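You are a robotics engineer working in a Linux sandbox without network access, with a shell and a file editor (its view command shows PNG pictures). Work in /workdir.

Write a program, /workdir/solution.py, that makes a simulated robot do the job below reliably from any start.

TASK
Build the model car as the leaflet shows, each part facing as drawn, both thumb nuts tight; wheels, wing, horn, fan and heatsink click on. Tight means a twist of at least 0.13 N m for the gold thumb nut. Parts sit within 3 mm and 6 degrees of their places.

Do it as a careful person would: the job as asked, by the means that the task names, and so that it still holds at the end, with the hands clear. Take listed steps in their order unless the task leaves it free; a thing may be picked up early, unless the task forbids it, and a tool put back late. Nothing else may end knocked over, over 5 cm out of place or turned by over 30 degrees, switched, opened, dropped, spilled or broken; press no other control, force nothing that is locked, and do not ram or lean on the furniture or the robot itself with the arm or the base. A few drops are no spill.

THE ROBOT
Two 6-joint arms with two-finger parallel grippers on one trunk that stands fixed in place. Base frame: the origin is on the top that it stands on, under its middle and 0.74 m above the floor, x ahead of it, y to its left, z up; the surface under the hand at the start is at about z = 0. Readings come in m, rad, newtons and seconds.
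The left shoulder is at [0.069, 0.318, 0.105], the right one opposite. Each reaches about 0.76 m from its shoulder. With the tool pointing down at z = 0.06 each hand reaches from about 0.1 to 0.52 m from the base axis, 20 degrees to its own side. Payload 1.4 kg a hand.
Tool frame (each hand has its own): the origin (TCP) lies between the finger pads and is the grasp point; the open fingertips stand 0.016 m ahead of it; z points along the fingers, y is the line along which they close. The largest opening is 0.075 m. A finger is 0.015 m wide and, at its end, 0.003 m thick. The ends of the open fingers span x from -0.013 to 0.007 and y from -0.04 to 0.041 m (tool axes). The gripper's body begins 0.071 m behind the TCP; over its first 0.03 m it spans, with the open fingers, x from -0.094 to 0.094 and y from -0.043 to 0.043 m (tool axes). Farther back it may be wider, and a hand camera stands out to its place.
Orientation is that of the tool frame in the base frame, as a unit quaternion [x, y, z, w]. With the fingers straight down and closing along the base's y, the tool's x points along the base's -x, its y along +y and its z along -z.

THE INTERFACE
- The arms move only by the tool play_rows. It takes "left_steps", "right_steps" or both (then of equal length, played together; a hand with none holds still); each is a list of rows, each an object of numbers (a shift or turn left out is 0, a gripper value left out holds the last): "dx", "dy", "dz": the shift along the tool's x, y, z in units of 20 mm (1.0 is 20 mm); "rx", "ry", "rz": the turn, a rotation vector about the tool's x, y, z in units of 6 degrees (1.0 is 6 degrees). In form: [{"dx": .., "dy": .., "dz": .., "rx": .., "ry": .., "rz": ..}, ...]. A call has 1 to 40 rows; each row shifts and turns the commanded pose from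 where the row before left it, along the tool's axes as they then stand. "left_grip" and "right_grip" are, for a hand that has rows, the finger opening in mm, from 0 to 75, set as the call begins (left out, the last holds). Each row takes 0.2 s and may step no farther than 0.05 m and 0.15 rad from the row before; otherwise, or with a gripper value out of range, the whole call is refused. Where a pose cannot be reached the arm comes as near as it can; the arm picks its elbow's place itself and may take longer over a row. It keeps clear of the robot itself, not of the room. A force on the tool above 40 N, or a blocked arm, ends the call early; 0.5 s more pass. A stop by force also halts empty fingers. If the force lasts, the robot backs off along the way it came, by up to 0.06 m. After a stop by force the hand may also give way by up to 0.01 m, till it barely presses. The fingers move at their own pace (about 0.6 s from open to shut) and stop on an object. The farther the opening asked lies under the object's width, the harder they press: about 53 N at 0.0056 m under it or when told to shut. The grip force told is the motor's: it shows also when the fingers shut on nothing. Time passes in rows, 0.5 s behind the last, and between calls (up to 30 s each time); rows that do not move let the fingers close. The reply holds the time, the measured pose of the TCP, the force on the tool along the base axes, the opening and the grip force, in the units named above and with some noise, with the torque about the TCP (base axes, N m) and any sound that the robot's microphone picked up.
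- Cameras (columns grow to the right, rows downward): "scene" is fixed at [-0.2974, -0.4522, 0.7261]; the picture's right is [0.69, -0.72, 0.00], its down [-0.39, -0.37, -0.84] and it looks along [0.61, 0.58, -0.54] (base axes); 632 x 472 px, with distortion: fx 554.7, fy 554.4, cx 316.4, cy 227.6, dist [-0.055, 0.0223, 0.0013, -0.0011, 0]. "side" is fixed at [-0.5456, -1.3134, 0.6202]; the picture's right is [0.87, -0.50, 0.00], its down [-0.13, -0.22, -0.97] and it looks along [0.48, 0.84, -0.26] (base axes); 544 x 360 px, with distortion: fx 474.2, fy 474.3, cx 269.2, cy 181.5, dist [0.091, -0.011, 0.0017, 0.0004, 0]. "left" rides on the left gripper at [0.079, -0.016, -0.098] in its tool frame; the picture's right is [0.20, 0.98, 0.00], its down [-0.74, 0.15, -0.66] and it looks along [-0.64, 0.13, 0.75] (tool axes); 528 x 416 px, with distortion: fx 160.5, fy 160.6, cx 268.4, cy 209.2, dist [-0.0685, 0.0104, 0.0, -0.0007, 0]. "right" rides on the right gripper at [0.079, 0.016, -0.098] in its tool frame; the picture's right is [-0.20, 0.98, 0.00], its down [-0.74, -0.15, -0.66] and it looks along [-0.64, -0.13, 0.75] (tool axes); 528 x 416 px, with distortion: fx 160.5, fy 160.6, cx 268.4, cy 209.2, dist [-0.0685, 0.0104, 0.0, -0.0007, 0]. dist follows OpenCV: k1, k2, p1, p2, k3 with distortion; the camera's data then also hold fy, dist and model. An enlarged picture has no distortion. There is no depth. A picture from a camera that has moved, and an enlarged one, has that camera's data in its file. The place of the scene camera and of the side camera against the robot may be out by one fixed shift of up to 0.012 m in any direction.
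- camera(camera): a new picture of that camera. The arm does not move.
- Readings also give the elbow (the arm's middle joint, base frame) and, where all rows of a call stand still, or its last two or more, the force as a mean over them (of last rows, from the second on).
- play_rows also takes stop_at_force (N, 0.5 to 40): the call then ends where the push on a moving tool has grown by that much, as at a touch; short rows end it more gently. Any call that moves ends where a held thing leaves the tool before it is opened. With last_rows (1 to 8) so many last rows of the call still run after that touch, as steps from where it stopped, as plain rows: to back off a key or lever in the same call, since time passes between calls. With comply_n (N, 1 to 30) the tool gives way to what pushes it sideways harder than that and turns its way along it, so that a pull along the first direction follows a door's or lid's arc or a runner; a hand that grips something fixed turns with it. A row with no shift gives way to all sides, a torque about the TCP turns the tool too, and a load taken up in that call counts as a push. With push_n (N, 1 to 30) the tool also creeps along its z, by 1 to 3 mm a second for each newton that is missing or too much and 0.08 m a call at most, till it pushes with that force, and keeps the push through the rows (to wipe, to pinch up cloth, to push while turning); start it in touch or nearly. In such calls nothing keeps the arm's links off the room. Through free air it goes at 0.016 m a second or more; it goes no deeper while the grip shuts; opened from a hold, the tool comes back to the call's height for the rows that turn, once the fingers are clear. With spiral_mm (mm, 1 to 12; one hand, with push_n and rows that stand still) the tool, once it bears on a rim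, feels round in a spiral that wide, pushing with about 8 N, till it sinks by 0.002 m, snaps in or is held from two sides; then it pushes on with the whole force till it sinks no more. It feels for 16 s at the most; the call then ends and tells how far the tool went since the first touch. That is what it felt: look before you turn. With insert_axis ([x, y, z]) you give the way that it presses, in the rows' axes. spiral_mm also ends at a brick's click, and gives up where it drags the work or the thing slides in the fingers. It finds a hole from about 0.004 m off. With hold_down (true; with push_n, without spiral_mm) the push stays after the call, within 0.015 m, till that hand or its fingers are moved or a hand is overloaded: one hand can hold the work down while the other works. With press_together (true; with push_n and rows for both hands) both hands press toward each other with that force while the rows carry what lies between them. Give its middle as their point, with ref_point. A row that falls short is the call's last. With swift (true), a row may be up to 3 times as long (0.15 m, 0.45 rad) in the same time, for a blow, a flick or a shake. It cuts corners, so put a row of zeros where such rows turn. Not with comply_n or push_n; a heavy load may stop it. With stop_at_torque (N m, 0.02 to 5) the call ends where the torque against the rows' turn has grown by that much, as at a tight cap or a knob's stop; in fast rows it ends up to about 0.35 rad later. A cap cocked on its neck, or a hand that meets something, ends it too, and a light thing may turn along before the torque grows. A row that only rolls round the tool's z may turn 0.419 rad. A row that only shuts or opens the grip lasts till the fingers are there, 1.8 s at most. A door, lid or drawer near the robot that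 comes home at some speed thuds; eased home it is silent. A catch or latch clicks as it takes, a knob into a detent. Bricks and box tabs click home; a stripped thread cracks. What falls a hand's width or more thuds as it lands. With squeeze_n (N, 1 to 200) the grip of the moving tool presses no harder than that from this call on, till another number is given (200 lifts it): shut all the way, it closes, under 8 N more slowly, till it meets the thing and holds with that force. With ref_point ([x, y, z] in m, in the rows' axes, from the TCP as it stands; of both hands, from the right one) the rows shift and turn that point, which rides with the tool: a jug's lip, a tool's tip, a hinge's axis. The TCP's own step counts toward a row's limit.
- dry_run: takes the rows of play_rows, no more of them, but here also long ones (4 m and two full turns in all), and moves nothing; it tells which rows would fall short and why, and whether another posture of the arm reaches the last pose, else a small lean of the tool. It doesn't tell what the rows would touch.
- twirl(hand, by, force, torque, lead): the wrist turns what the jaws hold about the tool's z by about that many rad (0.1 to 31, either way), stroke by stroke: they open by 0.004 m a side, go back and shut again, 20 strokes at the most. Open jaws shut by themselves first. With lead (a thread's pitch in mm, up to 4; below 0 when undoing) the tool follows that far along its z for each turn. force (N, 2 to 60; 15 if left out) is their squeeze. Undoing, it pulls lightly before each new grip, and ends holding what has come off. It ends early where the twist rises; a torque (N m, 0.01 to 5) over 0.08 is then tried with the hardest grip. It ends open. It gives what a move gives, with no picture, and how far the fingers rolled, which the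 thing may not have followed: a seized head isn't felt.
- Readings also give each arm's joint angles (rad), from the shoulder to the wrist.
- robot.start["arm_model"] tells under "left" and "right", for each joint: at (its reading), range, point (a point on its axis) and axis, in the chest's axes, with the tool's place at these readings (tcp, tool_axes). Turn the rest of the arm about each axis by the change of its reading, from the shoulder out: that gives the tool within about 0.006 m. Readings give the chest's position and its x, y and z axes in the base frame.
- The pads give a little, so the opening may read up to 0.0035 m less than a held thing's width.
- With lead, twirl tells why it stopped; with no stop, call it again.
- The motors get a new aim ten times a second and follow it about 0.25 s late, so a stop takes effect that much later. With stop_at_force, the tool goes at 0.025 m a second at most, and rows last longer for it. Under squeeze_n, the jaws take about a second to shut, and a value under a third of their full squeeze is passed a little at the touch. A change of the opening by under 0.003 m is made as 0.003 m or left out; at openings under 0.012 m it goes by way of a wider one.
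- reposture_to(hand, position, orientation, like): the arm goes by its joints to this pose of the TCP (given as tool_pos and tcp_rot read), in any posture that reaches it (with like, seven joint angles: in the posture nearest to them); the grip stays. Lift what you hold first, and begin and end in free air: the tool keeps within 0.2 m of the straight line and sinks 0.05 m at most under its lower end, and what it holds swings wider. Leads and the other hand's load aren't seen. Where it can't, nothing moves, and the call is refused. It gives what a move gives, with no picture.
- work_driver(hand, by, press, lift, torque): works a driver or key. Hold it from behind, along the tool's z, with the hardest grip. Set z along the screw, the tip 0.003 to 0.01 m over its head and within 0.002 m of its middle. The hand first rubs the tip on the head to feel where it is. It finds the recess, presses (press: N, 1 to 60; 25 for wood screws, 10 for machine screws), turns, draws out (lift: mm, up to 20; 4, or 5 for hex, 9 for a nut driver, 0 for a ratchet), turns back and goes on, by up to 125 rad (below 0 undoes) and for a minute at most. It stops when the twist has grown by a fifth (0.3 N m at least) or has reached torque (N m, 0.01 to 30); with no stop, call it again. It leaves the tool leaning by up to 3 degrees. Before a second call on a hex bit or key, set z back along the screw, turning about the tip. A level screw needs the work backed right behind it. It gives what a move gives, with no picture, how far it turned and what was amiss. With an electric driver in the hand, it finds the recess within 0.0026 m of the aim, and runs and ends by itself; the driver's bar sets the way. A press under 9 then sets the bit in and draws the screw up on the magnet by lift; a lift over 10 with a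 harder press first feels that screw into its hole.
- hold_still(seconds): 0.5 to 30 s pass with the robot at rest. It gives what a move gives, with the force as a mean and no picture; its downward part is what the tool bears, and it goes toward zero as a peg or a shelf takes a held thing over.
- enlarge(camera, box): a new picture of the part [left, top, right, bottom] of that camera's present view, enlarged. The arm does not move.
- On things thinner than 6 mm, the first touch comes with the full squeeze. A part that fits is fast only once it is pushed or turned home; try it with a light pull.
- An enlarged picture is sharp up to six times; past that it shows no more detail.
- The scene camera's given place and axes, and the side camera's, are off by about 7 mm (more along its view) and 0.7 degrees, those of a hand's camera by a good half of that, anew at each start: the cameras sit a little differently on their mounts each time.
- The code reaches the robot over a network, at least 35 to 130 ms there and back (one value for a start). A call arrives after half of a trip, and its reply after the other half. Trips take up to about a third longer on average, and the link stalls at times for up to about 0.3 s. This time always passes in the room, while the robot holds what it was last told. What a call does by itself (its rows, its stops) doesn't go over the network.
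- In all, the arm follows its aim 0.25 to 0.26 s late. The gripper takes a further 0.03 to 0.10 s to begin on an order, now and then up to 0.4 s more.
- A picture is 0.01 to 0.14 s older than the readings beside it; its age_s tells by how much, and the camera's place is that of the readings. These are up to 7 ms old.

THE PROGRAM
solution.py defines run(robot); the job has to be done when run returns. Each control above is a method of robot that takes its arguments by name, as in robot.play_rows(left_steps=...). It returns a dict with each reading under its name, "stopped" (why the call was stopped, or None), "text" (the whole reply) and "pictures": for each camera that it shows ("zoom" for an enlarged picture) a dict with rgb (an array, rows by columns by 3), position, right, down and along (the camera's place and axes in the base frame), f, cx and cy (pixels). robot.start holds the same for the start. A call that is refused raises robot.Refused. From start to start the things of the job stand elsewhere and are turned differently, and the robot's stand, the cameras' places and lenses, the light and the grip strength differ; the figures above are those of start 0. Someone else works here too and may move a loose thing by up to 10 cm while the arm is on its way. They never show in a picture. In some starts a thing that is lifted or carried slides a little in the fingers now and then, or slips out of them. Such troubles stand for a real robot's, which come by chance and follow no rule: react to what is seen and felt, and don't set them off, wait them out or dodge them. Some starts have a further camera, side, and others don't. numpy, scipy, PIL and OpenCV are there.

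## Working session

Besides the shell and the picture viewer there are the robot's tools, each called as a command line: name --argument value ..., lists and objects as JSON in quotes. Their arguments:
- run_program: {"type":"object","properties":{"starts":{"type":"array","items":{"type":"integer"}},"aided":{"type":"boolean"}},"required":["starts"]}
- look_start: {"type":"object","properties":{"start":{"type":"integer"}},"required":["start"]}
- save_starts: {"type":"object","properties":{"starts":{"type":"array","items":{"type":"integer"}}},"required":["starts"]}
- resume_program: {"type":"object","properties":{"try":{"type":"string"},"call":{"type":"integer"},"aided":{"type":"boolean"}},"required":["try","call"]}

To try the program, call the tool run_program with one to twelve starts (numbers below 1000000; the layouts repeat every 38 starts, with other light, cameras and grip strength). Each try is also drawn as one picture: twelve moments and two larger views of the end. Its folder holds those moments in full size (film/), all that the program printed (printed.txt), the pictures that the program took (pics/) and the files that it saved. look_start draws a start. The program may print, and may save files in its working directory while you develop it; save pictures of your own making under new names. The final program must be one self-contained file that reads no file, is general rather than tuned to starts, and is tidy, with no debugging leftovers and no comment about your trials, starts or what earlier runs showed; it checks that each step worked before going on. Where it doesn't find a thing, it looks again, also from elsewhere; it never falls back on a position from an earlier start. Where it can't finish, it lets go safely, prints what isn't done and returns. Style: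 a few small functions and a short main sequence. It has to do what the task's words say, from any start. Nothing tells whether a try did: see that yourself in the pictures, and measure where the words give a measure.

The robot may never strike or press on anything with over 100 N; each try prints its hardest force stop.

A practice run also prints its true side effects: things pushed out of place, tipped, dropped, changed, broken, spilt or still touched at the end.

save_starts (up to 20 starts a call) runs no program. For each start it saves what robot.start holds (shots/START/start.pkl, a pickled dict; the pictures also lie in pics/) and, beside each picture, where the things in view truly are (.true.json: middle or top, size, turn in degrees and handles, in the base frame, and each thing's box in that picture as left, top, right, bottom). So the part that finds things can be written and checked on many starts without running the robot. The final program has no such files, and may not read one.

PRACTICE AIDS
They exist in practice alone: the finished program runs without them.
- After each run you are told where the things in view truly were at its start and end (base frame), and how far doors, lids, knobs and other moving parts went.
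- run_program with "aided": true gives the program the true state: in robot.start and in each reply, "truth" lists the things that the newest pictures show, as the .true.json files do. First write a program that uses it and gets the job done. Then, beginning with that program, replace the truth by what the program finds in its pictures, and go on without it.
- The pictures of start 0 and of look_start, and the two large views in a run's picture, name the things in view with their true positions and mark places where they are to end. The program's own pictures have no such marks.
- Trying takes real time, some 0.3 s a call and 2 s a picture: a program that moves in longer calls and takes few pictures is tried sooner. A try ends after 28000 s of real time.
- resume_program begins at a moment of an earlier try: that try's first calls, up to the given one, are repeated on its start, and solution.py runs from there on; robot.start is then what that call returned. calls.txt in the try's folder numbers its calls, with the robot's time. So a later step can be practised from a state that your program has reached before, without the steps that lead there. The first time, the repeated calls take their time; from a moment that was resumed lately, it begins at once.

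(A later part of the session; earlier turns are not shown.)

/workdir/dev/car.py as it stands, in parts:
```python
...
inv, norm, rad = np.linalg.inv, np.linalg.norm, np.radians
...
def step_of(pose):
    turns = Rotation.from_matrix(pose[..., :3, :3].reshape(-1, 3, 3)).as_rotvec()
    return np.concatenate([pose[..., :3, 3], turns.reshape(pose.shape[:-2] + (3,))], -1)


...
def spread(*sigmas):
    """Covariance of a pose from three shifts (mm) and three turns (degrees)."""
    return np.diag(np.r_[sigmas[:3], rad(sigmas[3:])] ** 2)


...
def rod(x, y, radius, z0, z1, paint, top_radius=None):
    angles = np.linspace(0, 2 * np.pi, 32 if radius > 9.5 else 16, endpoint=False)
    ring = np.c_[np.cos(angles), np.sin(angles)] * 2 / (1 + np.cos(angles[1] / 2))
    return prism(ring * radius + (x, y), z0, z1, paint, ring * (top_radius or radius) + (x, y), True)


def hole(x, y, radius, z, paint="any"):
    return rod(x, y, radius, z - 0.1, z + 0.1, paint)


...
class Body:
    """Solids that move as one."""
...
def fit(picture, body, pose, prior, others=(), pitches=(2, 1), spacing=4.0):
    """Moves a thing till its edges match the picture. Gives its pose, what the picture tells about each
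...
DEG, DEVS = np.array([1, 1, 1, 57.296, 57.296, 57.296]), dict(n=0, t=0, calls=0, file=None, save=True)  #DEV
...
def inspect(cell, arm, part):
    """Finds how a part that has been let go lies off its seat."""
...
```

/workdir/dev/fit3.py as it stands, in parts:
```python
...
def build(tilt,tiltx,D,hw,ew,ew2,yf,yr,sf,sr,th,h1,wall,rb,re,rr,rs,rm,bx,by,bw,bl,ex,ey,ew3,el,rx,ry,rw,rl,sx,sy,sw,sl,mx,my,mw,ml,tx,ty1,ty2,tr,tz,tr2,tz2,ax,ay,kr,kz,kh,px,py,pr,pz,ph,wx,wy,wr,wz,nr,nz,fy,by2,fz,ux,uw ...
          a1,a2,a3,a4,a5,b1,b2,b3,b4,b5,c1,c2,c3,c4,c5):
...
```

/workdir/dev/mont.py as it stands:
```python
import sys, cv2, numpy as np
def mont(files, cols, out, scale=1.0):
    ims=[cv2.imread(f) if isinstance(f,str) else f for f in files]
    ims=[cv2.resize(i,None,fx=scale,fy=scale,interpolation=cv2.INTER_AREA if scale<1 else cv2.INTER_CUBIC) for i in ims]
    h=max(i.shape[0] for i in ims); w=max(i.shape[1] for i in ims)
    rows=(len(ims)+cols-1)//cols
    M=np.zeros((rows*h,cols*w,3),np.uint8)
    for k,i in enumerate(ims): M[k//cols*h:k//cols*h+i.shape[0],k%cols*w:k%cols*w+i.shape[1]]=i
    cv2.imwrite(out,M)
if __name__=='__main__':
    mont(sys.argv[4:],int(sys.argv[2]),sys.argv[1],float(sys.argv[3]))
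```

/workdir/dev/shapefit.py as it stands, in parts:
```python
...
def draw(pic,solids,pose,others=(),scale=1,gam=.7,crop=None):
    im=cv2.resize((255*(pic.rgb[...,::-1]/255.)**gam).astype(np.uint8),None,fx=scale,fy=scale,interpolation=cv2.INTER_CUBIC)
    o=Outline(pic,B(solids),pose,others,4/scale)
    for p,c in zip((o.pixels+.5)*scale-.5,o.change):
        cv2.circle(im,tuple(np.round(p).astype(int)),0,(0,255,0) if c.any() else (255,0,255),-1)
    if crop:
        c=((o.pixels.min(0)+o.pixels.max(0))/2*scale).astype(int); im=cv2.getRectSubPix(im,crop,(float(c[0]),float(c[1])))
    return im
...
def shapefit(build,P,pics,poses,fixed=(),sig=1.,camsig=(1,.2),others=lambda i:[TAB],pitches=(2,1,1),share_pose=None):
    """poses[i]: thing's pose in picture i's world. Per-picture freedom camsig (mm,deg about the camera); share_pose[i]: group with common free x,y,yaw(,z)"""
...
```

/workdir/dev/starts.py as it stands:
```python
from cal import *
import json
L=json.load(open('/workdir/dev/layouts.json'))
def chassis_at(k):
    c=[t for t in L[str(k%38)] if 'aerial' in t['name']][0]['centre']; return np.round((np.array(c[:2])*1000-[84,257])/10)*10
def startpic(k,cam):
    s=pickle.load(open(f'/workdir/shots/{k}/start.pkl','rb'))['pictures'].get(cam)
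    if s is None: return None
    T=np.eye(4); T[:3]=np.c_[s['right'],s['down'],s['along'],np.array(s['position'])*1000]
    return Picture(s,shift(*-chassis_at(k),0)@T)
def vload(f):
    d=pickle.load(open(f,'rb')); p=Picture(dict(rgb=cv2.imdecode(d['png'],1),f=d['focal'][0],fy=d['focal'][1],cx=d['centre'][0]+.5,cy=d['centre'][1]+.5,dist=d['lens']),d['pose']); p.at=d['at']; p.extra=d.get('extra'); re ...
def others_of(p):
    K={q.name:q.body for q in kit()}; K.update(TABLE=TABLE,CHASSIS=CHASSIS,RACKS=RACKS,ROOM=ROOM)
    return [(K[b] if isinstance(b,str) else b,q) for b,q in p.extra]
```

resume_program --try "020_start0" --call 246

```text
start 0: the program ran to its end; ended at 1174 s after 687 calls; force stops 0; side effects: car wheel0 is still touched; picture: runs/031_start0/film.png
truly, at the start (base frame, m): car motor middle [0.17, 0.039, 0.022], turned -103.0 degrees; steering servo middle [0.493, 0.254, 0.017], turned -130.0 degrees; yellow receiver middle [0.176, 0.287, 0.009], turned 139.0 degrees; green speed controller middle [0.3, 0.454, 0.012], turned -92.0 degrees; hardcase battery middle [0.259, 0.048, 0.012], turned -89.0 degrees; battery strap middle [0.245, 0.23, 0.012], turned -90.0 degrees; front bumper middle [0.075, 0.486, 0.008], turned 56.0 degrees; body post middle [0.475, 0.59, 0.04], turned -90.0 degrees; body post middle [0.475, 0.54, 0.04], turned -90.0 degrees; aerial tube middle [0.474, 0.487, 0.061], turned -90.0 degrees; motor heatsink middle [0.477, -0.203, 0.009], turned -142.0 degrees; steering horn middle [0.474, 0.4, 0.006], turned 89.0 degrees; cooling fan middle [0.543, 0.563, 0.006], turned 17.0 degrees; gold thumb nut middle [0.123, 0.357, 0.007], turned -25.0 degrees; gold thumb nut middle [0.409, 0.444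, 0.007], turned -63.0 degrees; rear wing middle [0.339, -0.066, 0.011], turned 3.0 degrees
truly, at the end (base frame, m): car motor middle [0.385, 0.104, 0.055], turned -90.0 degrees; steering servo middle [0.422, 0.298, 0.05], turned -90.0 degrees; yellow receiver middle [0.421, 0.244, 0.042], turned 90.0 degrees; green speed controller middle [0.422, 0.188, 0.045], turned 90.0 degrees; hardcase battery middle [0.363, 0.223, 0.045], turned -90.0 degrees; battery strap middle [0.362, 0.223, 0.059], turned -90.0 degrees; front bumper middle [0.391, 0.394, 0.041], turned -90.0 degrees; body post middle [0.361, 0.39, 0.068], turned -102.0 degrees; body post middle [0.42, 0.39, 0.068], turned -111.0 degrees; motor heatsink middle [0.393, 0.104, 0.08], turned 90.0 degrees; steering horn middle [0.414, 0.308, 0.067], turned -90.0 degrees; cooling fan middle [0.422, 0.188, 0.059], turned 0.0 degrees; gold thumb nut middle [0.123, 0.357, 0.007], turned -25.0 degrees; gold thumb nut middle [0.363, 0.164, 0.068], turned 79.0 degrees; rear wing middle [0.389, 0.037, 0.112], turned -83.0 degrees; car wheel middle [0.262, 0.321, 0.051], turned -61.0 degrees
```

```bash
cd /workdir; W=170 dev/lg | grep -v "in hand\|look \|pressed"
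```

```text
[246 t0 c1] plan fan left total 5.52 seat way [0. 0. 40.] width 28 tilt 24.0 awk 1.91 0.98 2.63
[257 t315 c2] gripped 26.8 of 28 opening 52 near [0. 0. 11.43] [0.75 0.7 2.78]
[269 t327 c2] aligned [0.05 -0.07 6.15 -0.03 -0.18 -0.01]
[272 t329 c2] pushed [0.51 1.38 1.61 1.08 -0.41 -0.05]
[275 t333 c2] NOTE left None ['heard: snap'] F [-2.9, 0.2, 18.9]
[279 t336 c2] INSPECT fan 0.43 [0.39 0.58 1.07 -3.77 -0.35 -0.11]
[279 t336 c2] FITTED fan True
[280 t337 c3] plan horn left total 11.21 [-244.15 -294.85] way [0. 0. 40.] width 16 tilt 0.0 awk 1.63 1.85 2.25
[293 t349 c4] gripped 14.8 of 16 opening 40 near [0. 0. 14.29] [1.13 0.13 -0.07]
[302 t364 c4] plan horn left total 5.35 seat way [0. 0. 40.] width 16 tilt 0.0 awk 1.63 1.85 1.87
[314 t379 c5] gripped 14.8 of 16 opening 40 near [0. 0. 14.29] [-0.39 0.61 0.02]
[332 t397 c6] aligned [0.11 -0.33 7.21 -0.2 0.04 -0.15]
[335 t400 c6] pushed [0.62 0.67 -1.04 0.36 -0.48 0.08]
[338 t404 c6] NOTE left None ['heard: snap'] F [3.5, 0.1, 16.6]
[342 t407 c6] INSPECT horn 0.66 [0.82 0.32 -1.15 1.61 -1.19 -0.32]
[342 t407 c6] FITTED horn True
[343 t408 c6] plan heatsink right total 4.2 seat way [0. 0. 40.] width 29.2 tilt 36.0 awk 2.25 1.05 0.9
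[350 t416 c7] TROUBLE the heatsink has been moved
[350 t416 c7] plan heatsink right total 7.7 [-126.94 -193.68] way [0. 0. 40.] width 30.0 tilt 12.0 awk 1.7 0.79 0.79
[363 t428 c9] gripped 29.2 of 30.0 opening 54.0 near [0. 0. 14.29] [0.22 0.1 0.1 ]
[372 t440 c9] plan heatsink left total 3.07 seat way [0. 0. 40.] width 29.2 tilt 0.0 awk 0.53 1.41 1.12
[374 t440 c9] barred
[374 t440 c9] plan heatsink right total 4.2 seat way [0. 0. 40.] width 29.2 tilt 36.0 awk 2.25 1.05 0.9
[384 t451 c11] gripped 28.4 of 29.2 opening 53.2 near [0. 0. 17.14] [-0.17 -0.42 -0.55]
[399 t466 c12] aligned [0.14 0.12 9.42 0.13 0. -0.02]
[402 t468 c12] pushed [-0.27 0.42 2.67 0.5 -0.18 0.03]
[405 t472 c12] NOTE right None ['heard: snap'] F [-1.9, -0.3, 12.6]
[409 t475 c13] INSPECT heatsink 0.7 [-0.37 -0.92 1.69 -0.04 -4.49 -3.04]
[409 t475 c13] FITTED heatsink True
[410 t476 c13] plan bumper left total 4.45 seat way [0. 0. 40.] width 43.7 tilt 0.0 awk 1.85 1.45 1.15
[424 t495 c14] gripped 42.0 of 43.7 opening 67.7 near [0. 0. 14.29] [-0.07 -0.64 0.04]
[434 t506 c14] aligned [0.25 0.07 17.46 -0.04 -0.21 -0.04]
[438 t509 c14] pushed [-0.1 0.92 4.79 0.18 -0.33 0.15]
[442 t513 c15] INSPECT bumper 0.61 [-0.4 0.88 -0.11 -0.86 -0.66 0.21]
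[442 t513 c15] FITTED bumper True
[442 t513 c15] plan strap left total 4.38 seat way [0. 0. 35.] width 17 tilt 0.0 awk 1.63 0.83 1.91
[452 t522 c15] gripped 16.1 of 17 opening 41 near [0. 0. 11.67] [-0.55 0.54 0.01]
[463 t531 c16] aligned [0.05 0.02 18.38 0.05 0.18 0.08]
[467 t534 c16] pushed [0.25 -0.04 3.64 0.05 0.55 0.19]
[471 t538 c16] INSPECT strap 0.78 [0.34 -0.18 0.98 -0.41 1.39 0.15]
[471 t538 c16] FITTED strap True
[471 t538 c16] plan thumb nut left total 3.06 seat way [0. 0. 40.] width 22 tilt 0.0 awk 0.53 1.6 0.93
[485 t554 c17] gripped 20.6 of 22 opening 46 near [0. 0. 17.14] [-0.49 -0.33 0.45]
[496 t568 c18] aligned [0.3 0.05 13.04 0.04 0.13 -0.03]
[499 t570 c18] pushed [0.7 0.79 3.36 0.65 -0.25 -0.06]
[505 t580 c18] INSPECT thumb nut 0.61 [-0.02 -0.18 4.91 0.38 -0.24 0.05]
[507 t591 c18] stroke 0 False [0.09] 21.2
[514 t603 c18] INSPECT thumb nut 0.59 [-0.37 -0.07 4.03 -0.22 0.11 -0.1 ]
[516 t614 c18] stroke 1 False [0.07] 20.8
[522 t626 c19] INSPECT thumb nut 0.61 [-0.57 -0.2 3.28 -0.11 0.43 0.47]
[524 t636 c19] stroke 2 False [0.09] 20.8
[531 t648 c19] INSPECT thumb nut 0.58 [-0.37 -0.21 3. -0.42 0.37 0.22]
[533 t658 c19] stroke 3 False [0.11] 21.1
[538 t669 c19] INSPECT thumb nut 0.57 [-0.46 -0.37 2.42 -0.5 0.32 0.18]
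[540 t679 c19] stroke 4 False [-0.] 20.9
[546 t690 c20] INSPECT thumb nut 0.56 [-0.56 -0.34 2.02 -0.53 0.37 0.1 ]
[548 t700 c20] stroke 5 False [0.08] 20.6
[556 t713 c20] INSPECT thumb nut 0.56 [-0.51 -0.27 1.35 -0.74 0.18 0.12]
[558 t723 c20] stroke 6 False [0.06] 20.6
[565 t735 c21] INSPECT thumb nut 0.57 [-0.11 -0.25 1.5 -0.55 0.25 0.25]
[567 t746 c21] stroke 7 False [0.07] 21.0
[573 t757 c21] INSPECT thumb nut 0.58 [0.06 -0.06 1.03 0.12 0.09 -0.05]
[575 t766 c21] stroke 8 False [0.09] 21.0
[583 t780 c21] INSPECT thumb nut 0.63 [0.09 -0.19 0.81 -0.09 0.09 0.22]
[585 t790 c21] stroke 9 False [0.14] 20.9
[590 t800 c21] INSPECT thumb nut 0.63 [-0.07 -0.18 0.05 -0.38 0.1 -0.27]
[595 t804 c22] stroke 10 True [0.29 0.2 0.27 0.4 ] 20.3
[599 t808 c22] INSPECT thumb nut 0.6 [0.09 0.04 0.7 -0.39 -0.06 0.3 ]
[599 t808 c22] FITTED thumb nut True
[600 t808 c22] plan wing left total 6.99 seat way [0. 0. 40.] width 2.2 tilt 24.0 awk 5.61 1.03 0.35
[611 t820 c23] gripped 1.6 of 2.2 opening 26.2 near [0. 0. 20.] [0.56 0.12 0.2 ]
[622 t832 c24] aligned [0.09 0.19 9.38 0.07 -0.03 0.08]
[625 t834 c24] pushed [0.44 -0.2 3.53 -0.27 -1.05 -0.05]
[631 t840 c24] INSPECT wing 0.35 [2.44 -6.42 1.5 8.93 -7.18 3.68]
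[631 t840 c24] poke left 0.0
[647 t858 c25] INSPECT wing 0.55 [1.74 0.99 8.21 5.05 -6.85 6.81]
[647 t858 c25] FITTED wing False
[648 t859 c26] plan aerial left total 0.78 seat way [0. 0. 35.] width 4.4 tilt 12.0 awk 0.07 0.36 0.36
[662 t875 c26] gripped 3.4 of 4.4 opening 28.4 near [0. 0. 35.] [-0.88 0.09 -1.35]
[680 t891 c27] aligned [-0.58 -0.01 20.31 0. -0.11 -0.02]
[684 t894 c27] pushed [-1.11 0.04 21.6 0.18 -0.97 0.07]
[685 t912 c27] NOTE left None ['the left tool went since the first touch: [-0.0001, -0.0003, -0.0008]'] F [3.7, -0.3, 11.2]
[687 t912 c27] pushed [1.76 0.38 21.74 0.89 -4.22 0.8 ]
[701 t923 c27] aligned [0.93 0.23 21.38 0.07 -0.78 -0.01]
[705 t926 c27] pushed [0.8 0.01 23. 0.09 -1.24 0.13]
[706 t934 c27] NOTE left stopped in row 3 (left hand): it sank and bears again, or is held from two sides; the commanded pose is now the measured one ['the left tool went
[707 t934 c28] pushed [4.7 0.54 5.89 -0.12 -0.78 0.23]
[711 t937 c28] INSPECT aerial 0.02 [0.02 -1.1 6.6 3.48 -0.3 -0.01]
[711 t937 c28] FITTED aerial True
[712 t939 c29] plan body post left total 0.87 seat way [0. 0. 35.] width 6.9 tilt 12.0 awk 0.07 0.45 0.35
[723 t950 c29] gripped 11.5 of 6.9 opening 30.9 near [0. 0. 26.25] [-0.18 -0.65 -1.07]
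[725 t953 c29] TROUBLE the fingers missed the body post
[725 t953 c30] plan body post left total 0.91 seat way [0. 0. 35.] width 6.9 tilt 12.0 awk 0.07 0.49 0.35
[737 t961 c30] gripped 11.4 of 6.9 opening 30.9 near [0. 0. 26.25] [0.91 -0.36 -1.17]
[739 t964 c30] TROUBLE the fingers missed the body post
[739 t964 c31] plan body post left total 0.88 seat way [0. 0. 35.] width 6.9 tilt 12.0 awk 0.07 0.45 0.35
[751 t973 c31] gripped 11.4 of 6.9 opening 30.9 near [0. 0. 26.25] [0.18 -0.71 -0.51]
[753 t975 c31] TROUBLE the fingers missed the body post
[753 t975 c32] plan body post left total 0.86 seat way [0. 0. 35.] width 6.9 tilt 12.0 awk 0.07 0.43 0.35
[765 t984 c33] gripped 5.6 of 6.9 opening 30.9 near [0. 0. 26.25] [0.21 0.54 3.41]
[776 t993 c33] aligned [-0.47 0.1 15.02 -0.06 0.17 0.09]
[780 t996 c33] pushed [-2.03 -0.52 1.43 -0.55 1.68 -0.11]
[784 t1000 c34] INSPECT body post 0.79 [0.68 -0.12 -2.23 -0.32 -1.08 -0.47]
[784 t1000 c34] FITTED body post True
[785 t1000 c34] plan body post left total 1.17 seat way [0. 0. 35.] width 6.9 tilt 24.0 awk 0.27 0.53 0.37
[795 t1011 c35] gripped 11.2 of 6.9 opening 30.9 near [0. 0. 26.25] [0.28 0.27 -1.3 ]
[797 t1013 c35] TROUBLE the fingers missed the body post
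[797 t1013 c36] plan body post left total 1.29 seat way [0. 0. 35.] width 6.9 tilt 24.0 awk 0.27 0.64 0.37
[810 t1024 c36] gripped 5.5 of 6.9 opening 30.9 near [0. 0. 26.25] [0.31 -0.39 -0.2 ]
[826 t1037 c37] aligned [-0.95 -0.94 17.2 -0.03 0.38 0.02]
[830 t1040 c37] pushed [-3.04 -1.28 17.76 0.21 2.13 -0.11]
[831 t1046 c37] NOTE left stopped in row 3 (left hand): it sank and bears again, or is held from two sides; the commanded pose is now the measured one ['the left tool wen
[832 t1046 c37] pushed [-6.07 1.05 4.59 0.27 1.98 -0.3 ]
[836 t1050 c38] INSPECT body post 0.84 [-0.25 -0.22 0. -0.55 -0.04 0.24]
[836 t1050 c38] FITTED body post True
[837 t1051 c39] plan wheel left total 4.95 seat way [0. 0. 35.] width 58 tilt 60.0 awk 2.25 2.15 0.55
[848 t1065 c40] gripped 56.9 of 58 opening 66 near [0. 0. 32.08] [-0.63 1.13 -1.59]
[865 t1088 c42] aligned [0.05 0.35 18.88 0.11 0.03 0.12]
[869 t1090 c42] pushed [-1.69 -0.18 7.35 0.61 -0.27 0.03]
[877 t1099 c43] INSPECT wheel 0.24 [-2.64 -1. -6.23 -1.5 -0.57 -1.55]
[877 t1099 c43] poke left 30.0
[878 t1101 c48] TROUBLE no free way for the left arm
[878 t1101 c56] plan wheel left total 2.14 seat way [-28.19 10.26 40. ] width 58 tilt 36.0 awk 0.62 0.93 0.59
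[884 t1119 c57] TROUBLE the wheel is not where it was
[918 t1154 c65] plan wheel left total 2.54 seat way [0. 0. 40.] width 58 tilt 36.0 awk 0.62 0.93 1.0
[931 t1172 c66] gripped 56.8 of 58 opening 71 near [0. 0. 20.] [-0.3 -0.23 0.09]
[933 t1174 c75] TROUBLE no free way for the left arm
[933 t1174 c75] CRASH Traceback (most recent call last):
 File "/workdir/dev/devrun.py", line 25, in guard
 try: return f(*a)
 ~^^^^
 File "solution.py", line 5, in go
 for i in (5,6,7,8,9,11,12,13,14,15,16,17,18): install(cell,cell.parts[i])
 ~~~~~~~^^^^^^^^^^^^^^^^^^^^
 File "/workdir/dev/car.py", line 1465, in install
 (mount if end.pose is part.seat else set_down)(cell, end.arm, end.pose @ end.folds[number], end.way)
 ~~~~~~~~~~~~~~~~~~~~~~~~~~~~~~~~~~~~~~~~~~~~~~^^^^^^^^^^^^^^^^^^^^^^^^^^^^^^^^^^^^^^^^^^^^^^^^^^^^^^
 File "/workdir/dev/car.py", line 1437, in mount
 bring(cell, arm, target, way)
 ~~~~~^^^^^^^^^^^^^^^^^^^^^^^^
 File "/workdir/dev/car.py", line 1325, in bring
 cell.approach(arm, shift(*way[-1]) @ target @ arm.grasp, unit(way[-1]))
 ~~~~~~~~~~~~~^^^^^^^^^^^^^^^^^^^^^^^^^^^^^^^^^^^^^^^^^^^^^^^^^^^^^^^^^^
 File "/workdir/dev/car.py", line 900, in approach
 self.travel(arm, arm.joints(start), opening)
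 ~~~~~~~~~~~^^^^^^^^^^^^^^^^^^^^^^^^^^^^^^^^^
 File "/workdir/dev/car.py", line 886, in travel
 arm.swing(self.route(arm, goal, width, extra), opening)
 ~~~~~~~~~~^^^^^^^^^^^^^^^^^^^^^^^^^
 File "/workdir/dev/car.py", line 878, in route
 raise Trouble(f"no free way for the {arm.name} arm")
car.Trouble: no free way for the left arm
```

```bash
cd /workdir; ls runs/031_start0/*.jpg | xargs -n1 basename | grep -i "wing\|aerial\|wheel" | sed 's/.jpg//' | tr '\n' ' '; W=150 dev/lg | sed -n '/plan wing/,/plan body/p' | grep "in hand\|look \|pressed" | cut -d']' -f2- | head -50
```

```text
v062_look_wing v063_look_wing v064_hand_wing v065_hand_wing v066_hand_wing v067_hand_wing v068_seated_wing v069_seated_wing v070_look_aerial v071_look_aerial v072_hand_aerial v073_hand_aerial v074_hand_aerial v075_hand_aerial v076_hand_aerial v077_hand_aerial v078_hand_aerial v079_hand_aerial v080_hand_aerial v081_seated_aerial v105_look_wheel v106_look_wheel v107_hand_wheel v108_hand_wheel v109_hand_wheel v110_hand_wheel v111_seated_wheel v112_look_wheel v114_dark_wheel_0.13 v115_dark_wheel_0.06 v116_dark_wheel_0.03 v118_dark_wheel_0.00 v119_dark_wheel_0.20 v121_dark_wheel_0.00 v122_dark_wheel_0.04 v123_dark_wheel_0.00 v124_dark_wheel_0.25 v125_dark_wheel_0.10 v126_dark_wheel_0.00 v128_dark_wheel_0.02 v129_dark_wheel_0.02 v130_dark_wheel_0.01 v131_dark_wheel_0.02 v133_dark_wheel_0.02 v134_dark_wheel_0.03 v135_dark_wheel_0.67 v136_look_wheel v137_look_wheel v138_hand_wheel  look wing [0.63 0.63 0.61] [0.1 0.78 1.92 -1.2 0.62 -0.95] at [-55.94 -296.63 1.92 -1.42 -0.51 92.82]
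 look wing [0.63 0.63 0.52] [-0.06 -0.3 0.1 -0.38 0.12 -0.09] at [-55.64 -296.67 2.02 -1.82 -0.72 92.73]
 in hand 0.56 [0.92 -0.34 0.84 1. -0.42 0.42]
 in hand 0.63 [0.08 0.08 0.19 0.17 0.41 -0.01]
 in hand 0.64 [-0.01 0.01 -0.04 0.01 -0.05 0.02]
 pressed 5 {} moved [-0.08 0.06 -1.7 ] F [0.9, -2.1, 5.8]
 in hand 0.69 [-0.03 -0.06 -0.09 -0.62 0.13 0.34]
 pressed 12 {} moved [0.52 -2.17 -6.46] F [-0.4, -1.0, 6.0]
 pressed 17 {} moved [0.57 -4.08 -10.74] F [-0.2, -2.0, 7.2]
 pressed 5 {} moved [0.17 -0.67 -1.38] F [0.9, -1.3, 6.0]
 pressed 12 {} moved [0.17 -3.47 -7.26] F [3.1, -3.7, 6.7]
 pressed 17 {} moved [1.03 -5.75 -12.7 ] F [1.2, -2.3, 6.5]
 look aerial [0.61 0.45] [-3.55 -4.86 3.32 1.21 0.78 -3.08] at [81.45 255.14 8.32 1.21 0.78 -3.08]
 look aerial [0.53 0.53] [-4.4 -2.45 0.73 0.22 0.05 -0.39] at [76.93 252.92 9.07 1.43 0.84 -3.47]
 in hand 0.81 [-3.32 -0.52 -0.79 0.6 -4.98 -0.09]
 in hand 0.79 [0.12 -0.15 -0.5 -0.3 0.32 -0.05]
 in hand 0.72 [0.26 -0.01 -0.46 0.1 0.03 -0.13]
 pressed 5 {} moved [-0.3 0.15 -1. ] F [1.2, -0.6, 5.6]
 in hand 0.76 [0.15 -0.02 -0.43 -0.05 0.03 -0.1 ]
 pressed 5 {'spiral_mm': 3} moved [-1.03 -0.89 -3.08] F [3.7, -0.3, 11.2]
 in hand 0.71 [0.08 -0.09 -0.4 -0.22 0.18 -0.04]
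 in hand 0.75 [0.12 -0.08 -0.34 -0.07 0.14 -0.05]
 in hand 0.82 [0.11 -0.08 -0.41 -0.05 0.12 -0.06]
 pressed 5 {} moved [0.14 -0.06 -0.42] F [-0.7, 1.1, 6.0]
 in hand 0.78 [0.13 -0.03 -0.35 -0. 0.05 -0.07]
 pressed 5 {'spiral_mm': 3} moved [4.38 -2.27 -17.28] F [0.5, 0.1, 0.4]
 in hand 0.67 [0.32 -0.09 -0.04 0.07 0.46 -0.03]
```

```bash
cd /workdir; dev/mv 031 4 0.75 63 65 67 68 69 71 72 74 81 108 110 111
```

```text
(no output)
```

View /tmp/a.png

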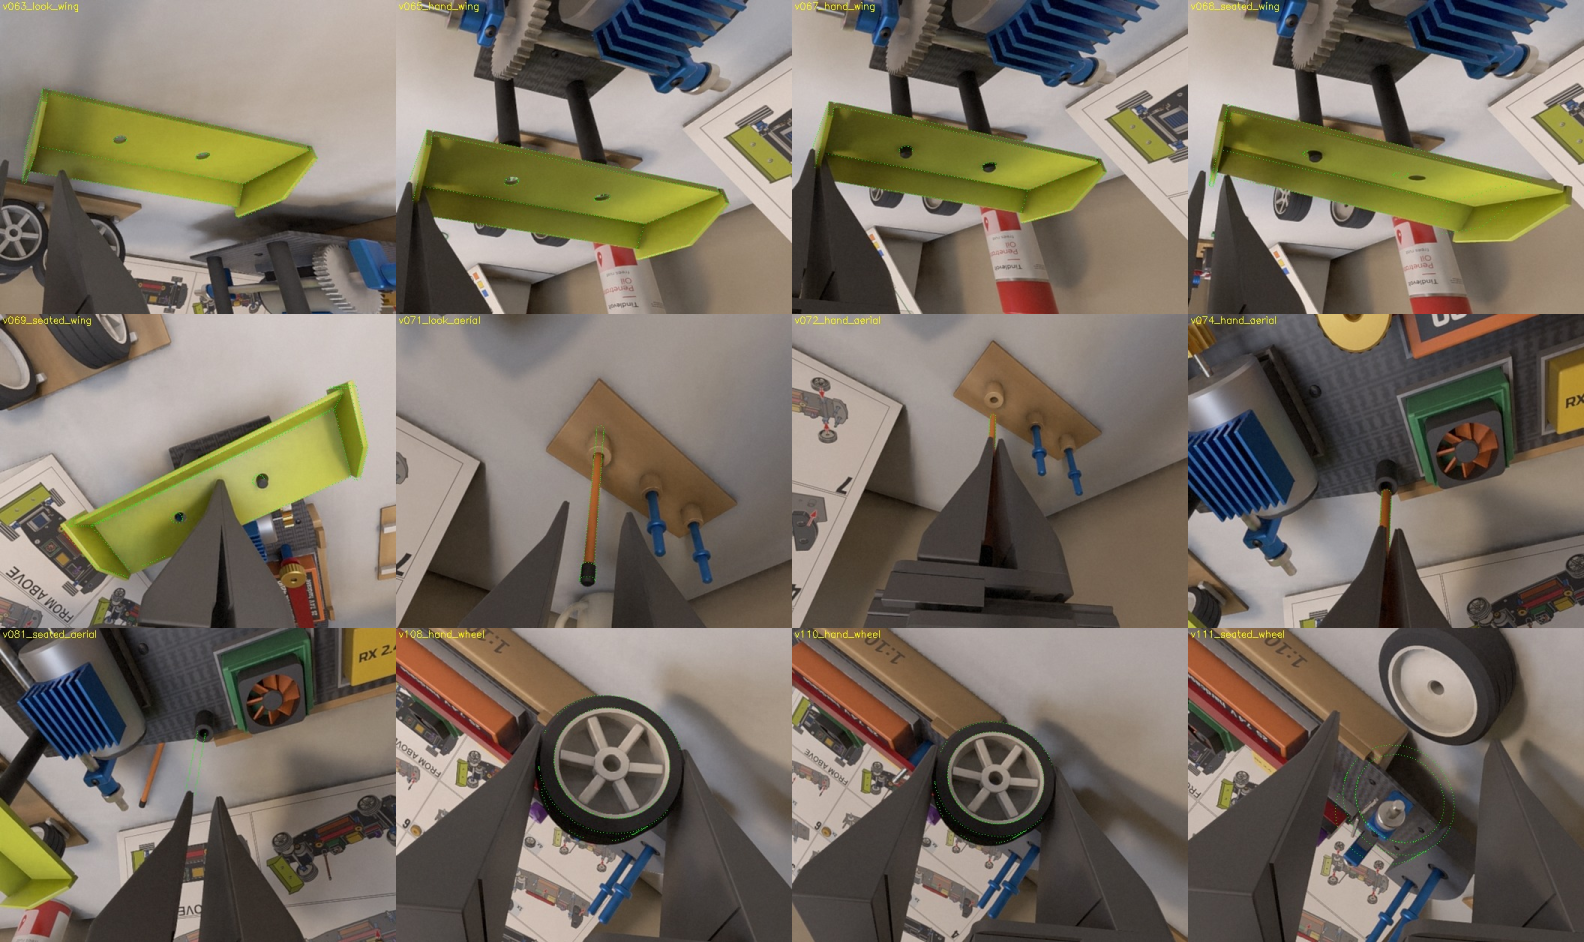

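```bash
cd /workdir; W=150 dev/lg | sed -n '/plan wheel left total 4.95/,/poke left 30/p' | cut -d']' -f2- | head -30; grep sight runs/031_start0/log.txt | sed -n '/^.86[0-9]\|^.87[0-9]/p' | cut -c1-120; python3 dev/mont.py /tmp/a.png 3 1 runs/031_start0/v105*.jpg runs/031_start0/v106*.jpg runs/031_start0/v107*.jpg runs/031_start0/v109*.jpg runs/031_start0/v137*.jpg runs/031_start0/v138*.jpg
```

```text
 plan wheel left total 4.95 seat way [0. 0. 35.] width 58 tilt 60.0 awk 2.25 2.15 0.55
 look wheel [0.55 0.55] [-0.89 -0.49 0.71 -0.1 -1.11 -0.69] at [61.79 -291.49 33.11 0.47 -91.11 -0.62]
 look wheel [0.55 0.54] [-0.73 0.37 0.64 -0.22 -0.52 -1.64] at [61.17 -291.11 32.37 1.6 -91.62 -2.08]
 gripped 56.9 of 58 opening 66 near [0. 0. 32.08] [-0.63 1.13 -1.59]
 in hand 0.75 [-2.43 0.34 -0.39 0.17 1.4 0.49]
 in hand 0.69 [-0.38 0.04 0.45 0.06 0.55 -0.06]
 in hand 0.65 [-0.03 0.02 0.02 -0.06 0.07 -0.08]
 aligned [0.05 0.35 18.88 0.11 0.03 0.12]
 pressed 5 {} moved [7.72 0.01 -0.01] F [-1.2, -0.4, -2.0]
 in hand 0.66 [0.22 0. -0.24 -0.01 -0.63 -0.05]
 pushed [-1.69 -0.18 7.35 0.61 -0.27 0.03]
 pressed 12 {} moved [3.49 -1.14 -0.51] F [-7.1, 0.8, 2.5]
 pressed 17 {} moved [0.65 -1.1 0.62] F [-11.9, 4.0, 8.1]
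 pressed 22 {} moved [1.63 -1.99 -0.72] F [-14.6, 3.0, 9.7]
 pressed 26 {} moved [3.46 -2.31 -2.67] F [-16.7, 3.7, 7.4]
 INSPECT wheel 0.24 [-2.64 -1. -6.23 -1.5 -0.57 -1.55]
 poke left 30.0
[869 t1090 c42]   sight left 0.55 tcp off [ 0.29  0.16 -0.32 -0.11  0.   -0.16]
[877 t1099 c43]   sight left 0.49 tcp off [ 0.39 -0.23  0.28 -0.04  0.09  0.06]
```

View /tmp/a.png

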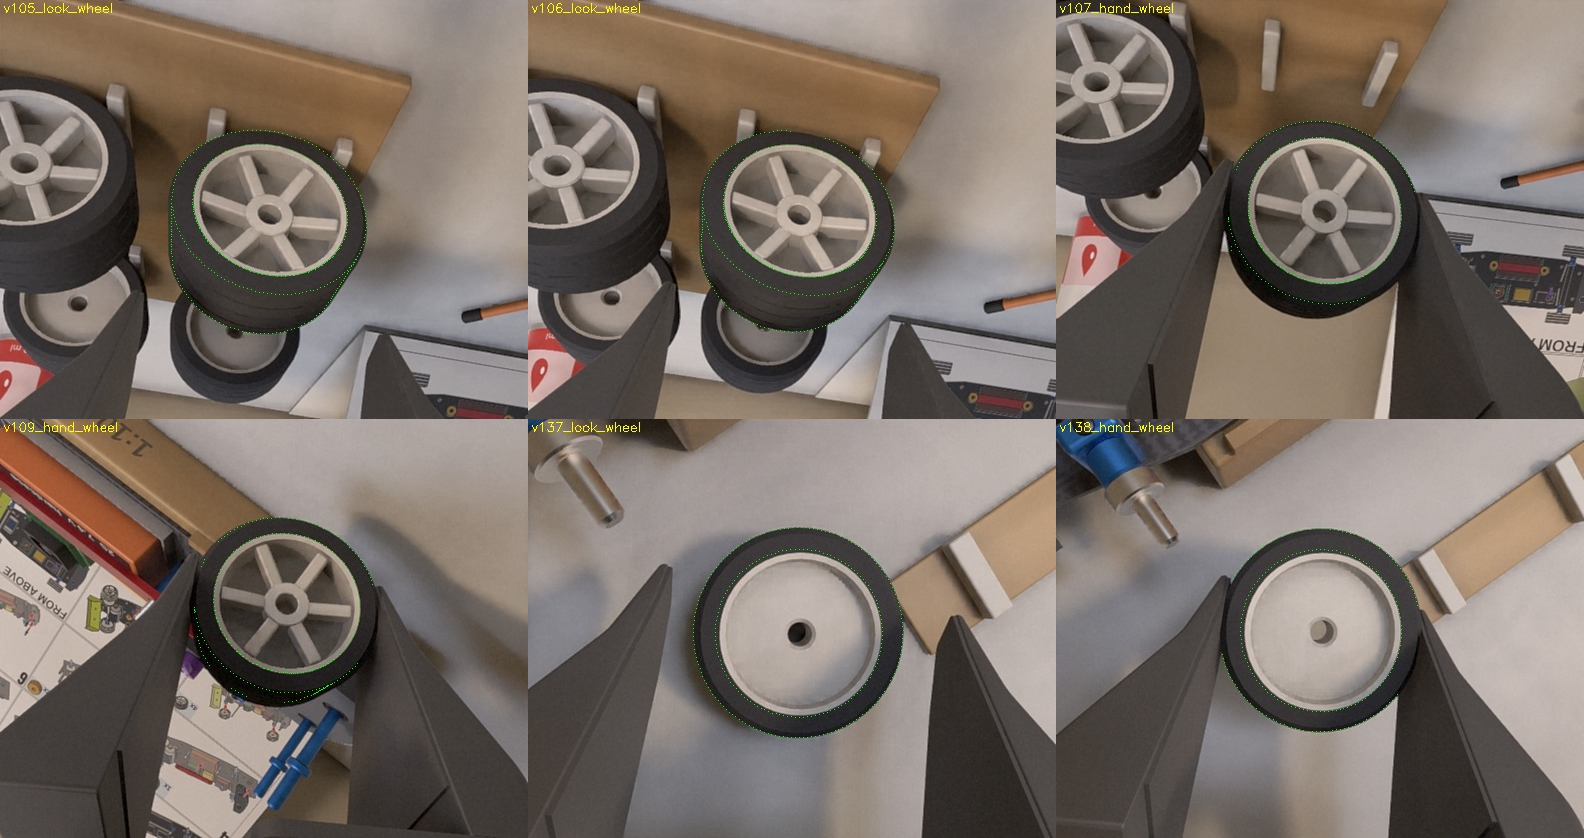

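```bash
cd /workdir/dev; cat shapefit.py fit4.py; cat > /tmp/c.py <<'F'
import sys; sys.path.insert(0,'/workdir/dev')
from starts import *
a=vload('/workdir/runs/031_start0/v106_look_wheel.pkl').rgb[100:360,130:400]; b=vload('/workdir/runs/031_start0/v111_seated_wheel.pkl').rgb[0:260,220:490]
im=np.concatenate([cv2.resize(x,None,fx=2.6,fy=2.6,interpolation=cv2.INTER_CUBIC) for x in (a,b)],1); cv2.imwrite('/tmp/a.png',(255*(im[...,::-1]/255)**.7).astype(np.uint8))
F
python3 /tmp/c.py
```

```text
"""joint fit of shape parameters and camera poses"""
import sys; sys.path.insert(0,'/workdir/dev')
from car import *
import car, pickle
from mont import mont
B=lambda s:s if isinstance(s,Body) else Body(s)
TAB=(TABLE,np.eye(4))
def draw(pic,solids,pose,others=(),scale=1,gam=.7,crop=None):
    im=cv2.resize((255*(pic.rgb[...,::-1]/255.)**gam).astype(np.uint8),None,fx=scale,fy=scale,interpolation=cv2.INTER_CUBIC)
    o=Outline(pic,B(solids),pose,others,4/scale)
    for p,c in zip((o.pixels+.5)*scale-.5,o.change):
        cv2.circle(im,tuple(np.round(p).astype(int)),0,(0,255,0) if c.any() else (255,0,255),-1)
    if crop:
        c=((o.pixels.min(0)+o.pixels.max(0))/2*scale).astype(int); im=cv2.getRectSubPix(im,crop,(float(c[0]),float(c[1])))
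    return im
def locate(solids,local):
    E=np.concatenate([s.ends for s in solids]); d=E[:,1]-E[:,0]
    k=np.zeros(len(local),int); f=np.zeros(len(local))
    for a in range(0,len(local),300):
        v=local[a:a+300,None]-E[:,0]; t=np.clip((v*d).sum(-1)/((d*d).sum(-1)+1e-12),0,1); e=norm(v-t[...,None]*d,axis=-1)
        k[a:a+300]=e.argmin(1); f[a:a+300]=t[np.arange(len(v)),e.argmin(1)]
    return k,f
def shapefit(build,P,pics,poses,fixed=(),sig=1.,camsig=(1,.2),others=lambda i:[TAB],pitches=(2,1,1),share_pose=None):
    """poses[i]: thing's pose in picture i's world. Per-picture freedom camsig (mm,deg about the camera); share_pose[i]: group with common free x,y,yaw(,z)"""
    P=dict(P); keys=[k for k in P if k not in fixed]; n=len(keys); P0=dict(P); poses=[p.copy() for p in poses]; m=len(pics)
    ng=0 if share_pose is None else max(share_pose)+1; N=n+6*m+6*ng; acc=np.zeros(N)
    prior=np.r_[np.full(n,sig),np.tile([camsig[0]]*3+[rad(camsig[1])]*3,m),np.tile([10,10,3,.005,.005,.1],ng)]
    for pitch in pitches:
        S=build(**P); E=np.concatenate([s.ends for s in S]); dE=[]
        for k in keys: dE.append((np.concatenate([s.ends for s in build(**{**P,k:P[k]+1e-3})])-E)/1e-3)
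        dE=np.array(dE).reshape(n,-1,2,3); data=[]
        for i,(pic,T) in enumerate(zip(pics,poses)):
            o=Outline(pic,B(S),T,others(i),3)
            if len(o.local)<10: continue
            pl,w=o.peaks(pitch); k,f=locate(S,o.local)
            G=np.stack([o.offsets(T@shift(*e))*100 for e in np.eye(3)*.01],1)
            J=np.einsum('pnc,nc->np',dE[:,k,0]*(1-f[:,None])+dE[:,k,1]*f[:,None],G)
            pr=np.diag([.1]*3+[.001]*3); C=pic.pose
            J=np.c_[J,(o.offsets(C@motion(pr)@inv(C)@T)/pr.diagonal()[:,None]).T]; idx=np.r_[:n,n+6*i:n+6*i+6]
            if ng: J=np.c_[J,(o.offsets(T@motion(pr))/pr.diagonal()[:,None]).T]; g=n+6*m+6*share_pose[i]; idx=np.r_[idx,g:g+6]
            data.append((J,idx,pl,w))
        x=np.zeros(N)
        for width in pitch*np.array([4,3,3,2,2,1.5,1.5,1,1,.8,.8]):
            H=np.diag(prior**-2.); g=-(acc+x)*prior**-2.; sh=[]
            for J,idx,pl,w in data:
                ms=pl-(J@x[idx])[:,None]; v=w*np.exp(-.5*(ms/width)**2); v/=v.sum(1,keepdims=True)+.15
                H[np.ix_(idx,idx)]+=J.T@(J*v.sum(1,keepdims=True))/(4*pitch**2); g[idx]+=J.T@(v*ms).sum(1)/(4*pitch**2); sh.append((w*(np.abs(ms)<1.2)).max(1).mean())
            x+=np.linalg.solve(H,g)
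        acc+=x
        for k,d in zip(keys,x): P[k]+=d
        for i,pic in enumerate(pics):
            poses[i]=pic.pose@motion(x[n+6*i:n+6*i+6])@inv(pic.pose)@poses[i]
            if ng: g=n+6*m+6*share_pose[i]; poses[i]=poses[i]@motion(x[g:g+6])
    sd=np.sqrt(np.diag(inv(H)))
    print(' '.join(f'{k}={P[k]:.2f}'+(f'~{s:.1f}' if s>.15 else '') for k,s in zip(keys,sd)),'| share',np.round(np.mean(sh),2))
    return {k:round(float(v),2) for k,v in P.items()},poses
from mock import *
import glob,inspect
def wing(w=70,t=2.5,y0=-22,y1=22,pf=3,pr=4,ly=-19.5,l2=-22.5,l3=-25,lh=16,e0=-26,e1=23,ef=9,em=-4,eh=22,hx=25,hy=0,hr=3.2,e2=-26):
    s=along_x([(y0,0),(y1,0),(y1,pf),(y0,pr)],-w,w,'lime')+along_x([(y0,pr-1),(ly,pr-1),(l2,lh),(l3,lh)],-w,w,'lime')
    return s+mirrored(along_x([(e0,0),(e1,0),(e1,ef),(em,eh),(e2,eh)],w,w+t,'lime')+moved(shift(hx,hy,pf+(pr-pf)*(y1-hy)/(y1-y0))@turn('x',-np.arctan((pr-pf)/(y1-y0))),hole(0,0,hr,0)))
def heatsink(R=19.6,c=11.4,p=3.8,t=1.4,L=30,h=17,w=14.2,k=1.5):
    arch=lambda y:np.sqrt(R**2-y**2)-c
    s=[x for y in np.arange(-3.5,4)*p for x in box(0,y,L,t,arch(y)-1,h,'blue')]; ys=np.linspace(-w,w,5)
    return s+[x for a,b in zip(ys,ys[1:]) for x in along_x([(a,arch(a)-k),(b,arch(b)-k),(b,arch(b)),(a,arch(a))],-L/2,L/2,'blue')]
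if __name__=='__main__':
    name=sys.argv[1]; build=globals()[name]; part=[p for p in kit() if p.name==name][0]
    P={k:v.default for k,v in inspect.signature(build).parameters.items()}
    pics=[vload(f) for f in sorted(sum([glob.glob(a) for a in sys.argv[3:]],[]))]; poses=[p.at for p in pics]; grp=list(range(len(pics)))
    old=load('006_start25'); old=[old[i] for i in dict(wing=range(32,36),heatsink=range(20,24))[name]]; t=[t for t in truth(25) if t.name==name][0]
    for p in old:
        bare_bench(p,[TAB]); poses.append(recognise(p,part,t.middle,8,[TAB])[1]); pics.append(p)
    poses=[fit(p,Body(build(**P)),T,spread(3,3,3,1,1,3),[TAB],(3,2,1))[0] for p,T in zip(pics,poses)]
    P,poses=shapefit(build,P,pics,poses,fixed=sys.argv[2].split(','),sig=1,camsig=(3,.5),pitches=(4,3,2,1.5,1.5))
    mont([cv2.resize(draw(p,build(**P),T,[TAB],1),(528,416),interpolation=cv2.INTER_AREA) for p,T in list(zip(pics,poses))[-6:]],3,'/tmp/'+name+'.png')
```

View /tmp/a.png

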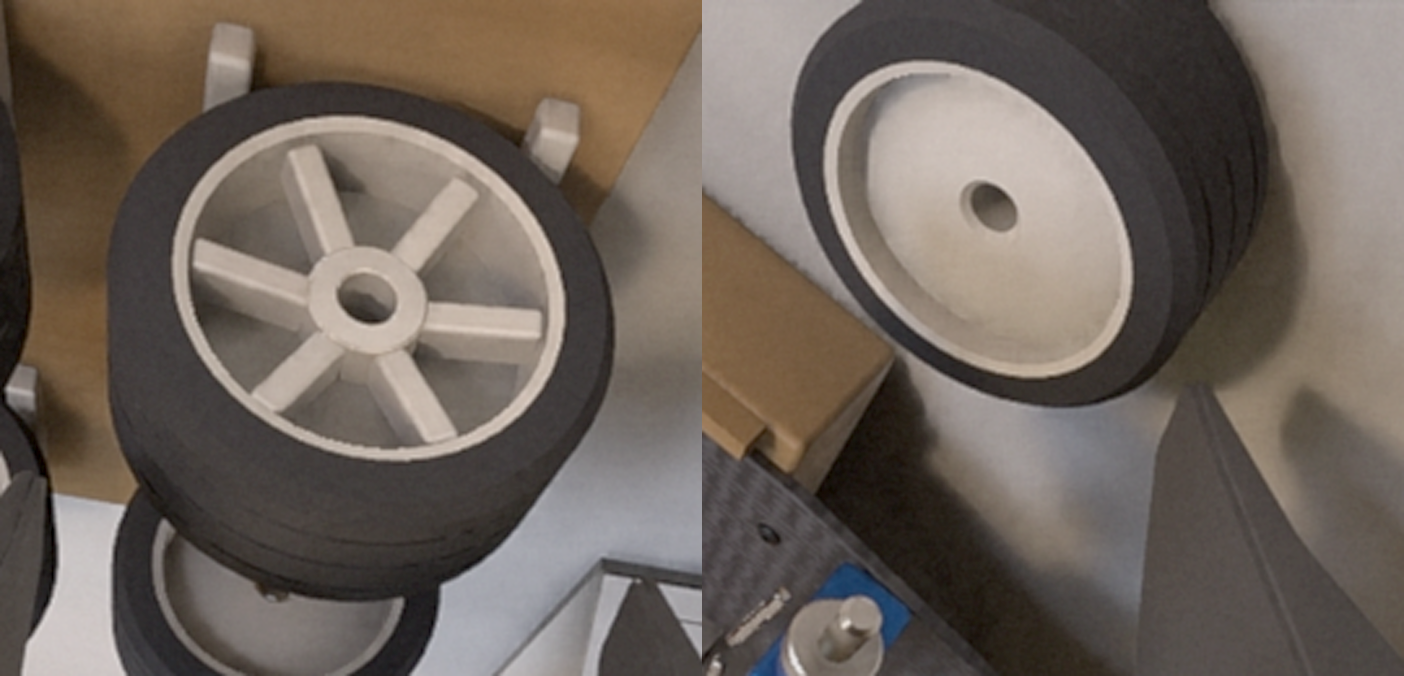

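```bash
cd /workdir/dev; export OMP_NUM_THREADS=1; cat > fit5.py <<'F'
from starts import *
from shapefit import *
import glob,inspect
def wheel(R=29,r1=27,d=2.5,W=25,ro=22.4,ri=20.5,rh=7,zh=25.2,hr=3.5):
    return rod(0,0,r1,0,d,'black',R)+rod(0,0,R,d,W-d,'black')+rod(0,0,R,W-d,W,'black',r1)+hole(0,0,ro,0,'white')+hole(0,0,ro,W,'white')+hole(0,0,ri,W+.05)+hole(0,0,ri,-.05)+hole(0,0,rh,zh,'white')+hole(0,0,hr,zh+.05)
if __name__=='__main__':
    name=sys.argv[1]; build=globals()[name]
    P={k:v.default for k,v in inspect.signature(build).parameters.items()}
    pics=[vload(f) for f in sorted(sum([glob.glob(a) for a in sys.argv[3:]],[]))]; poses=[p.at for p in pics]; ot=[others_of(p) for p in pics]
    poses=[fit(p,Body(build(**P)),T,spread(3,3,3,3,3,3),o,(3,2,1))[0] for p,T,o in zip(pics,poses,ot)]
    P,poses=shapefit(build,P,pics,poses,fixed=sys.argv[2].split(','),sig=1,camsig=(3,1),pitches=(3,2,1.5,1,1),others=lambda i:ot[i])
    for p,T in zip(pics,poses): print(step_of(inv(p.at)@T)*DEG, T[:3,3])
    mont([draw(p,build(**P),T,o,1.6,crop=(500,500)) for p,T,o in list(zip(pics,poses,ot))[-6:]],3,'/tmp/a.png')
F
python3 fit5.py wheel R,W "../runs/031_start0/v10[5-9]*.pkl" "../runs/031_start0/v110*.pkl" "../runs/031_start0/v13[6-8]*.pkl"
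```

```text
r1=28.48 d=2.25~0.2 ro=21.98 ri=21.97 rh=6.94 zh=21.35 hr=3.37 | share 0.74
[ 0.67 -0.32  1.48 -0.28  1.35  0.28] [  60.31 -291.81   33.75]
[ 0.17 -0.16  1.1  -0.09  1.83 -0.26] [  60.06 -291.28   32.51]
[-2.43 -1.27 -2.71 -3.74  2.24 -1.05] [  64.89 -290.86   63.16]
[ 1.51 -0.64  2.1  -2.82 -2.41 -0.18] [-100.87  111.     55.94]
[ 1.63 -0.64  2.23 -2.55 -2.88 -0.13] [-96.63 112.14  54.51]
[ 1.29 -0.59  1.95 -2.35 -2.27  0.17] [-79.   111.11  54.04]
[-0.38 -0.19 -1.02 -0.14  0.05  0.2 ] [-126.34   93.27    0.08]
[-0.24 -0.19 -0.73 -0.02 -0.28 -0.15] [-126.58   93.21   -0.42]
[-0.38  0.15 -0.15 -0.82  1.53 -0.2 ] [-127.     91.6    38.65]
```

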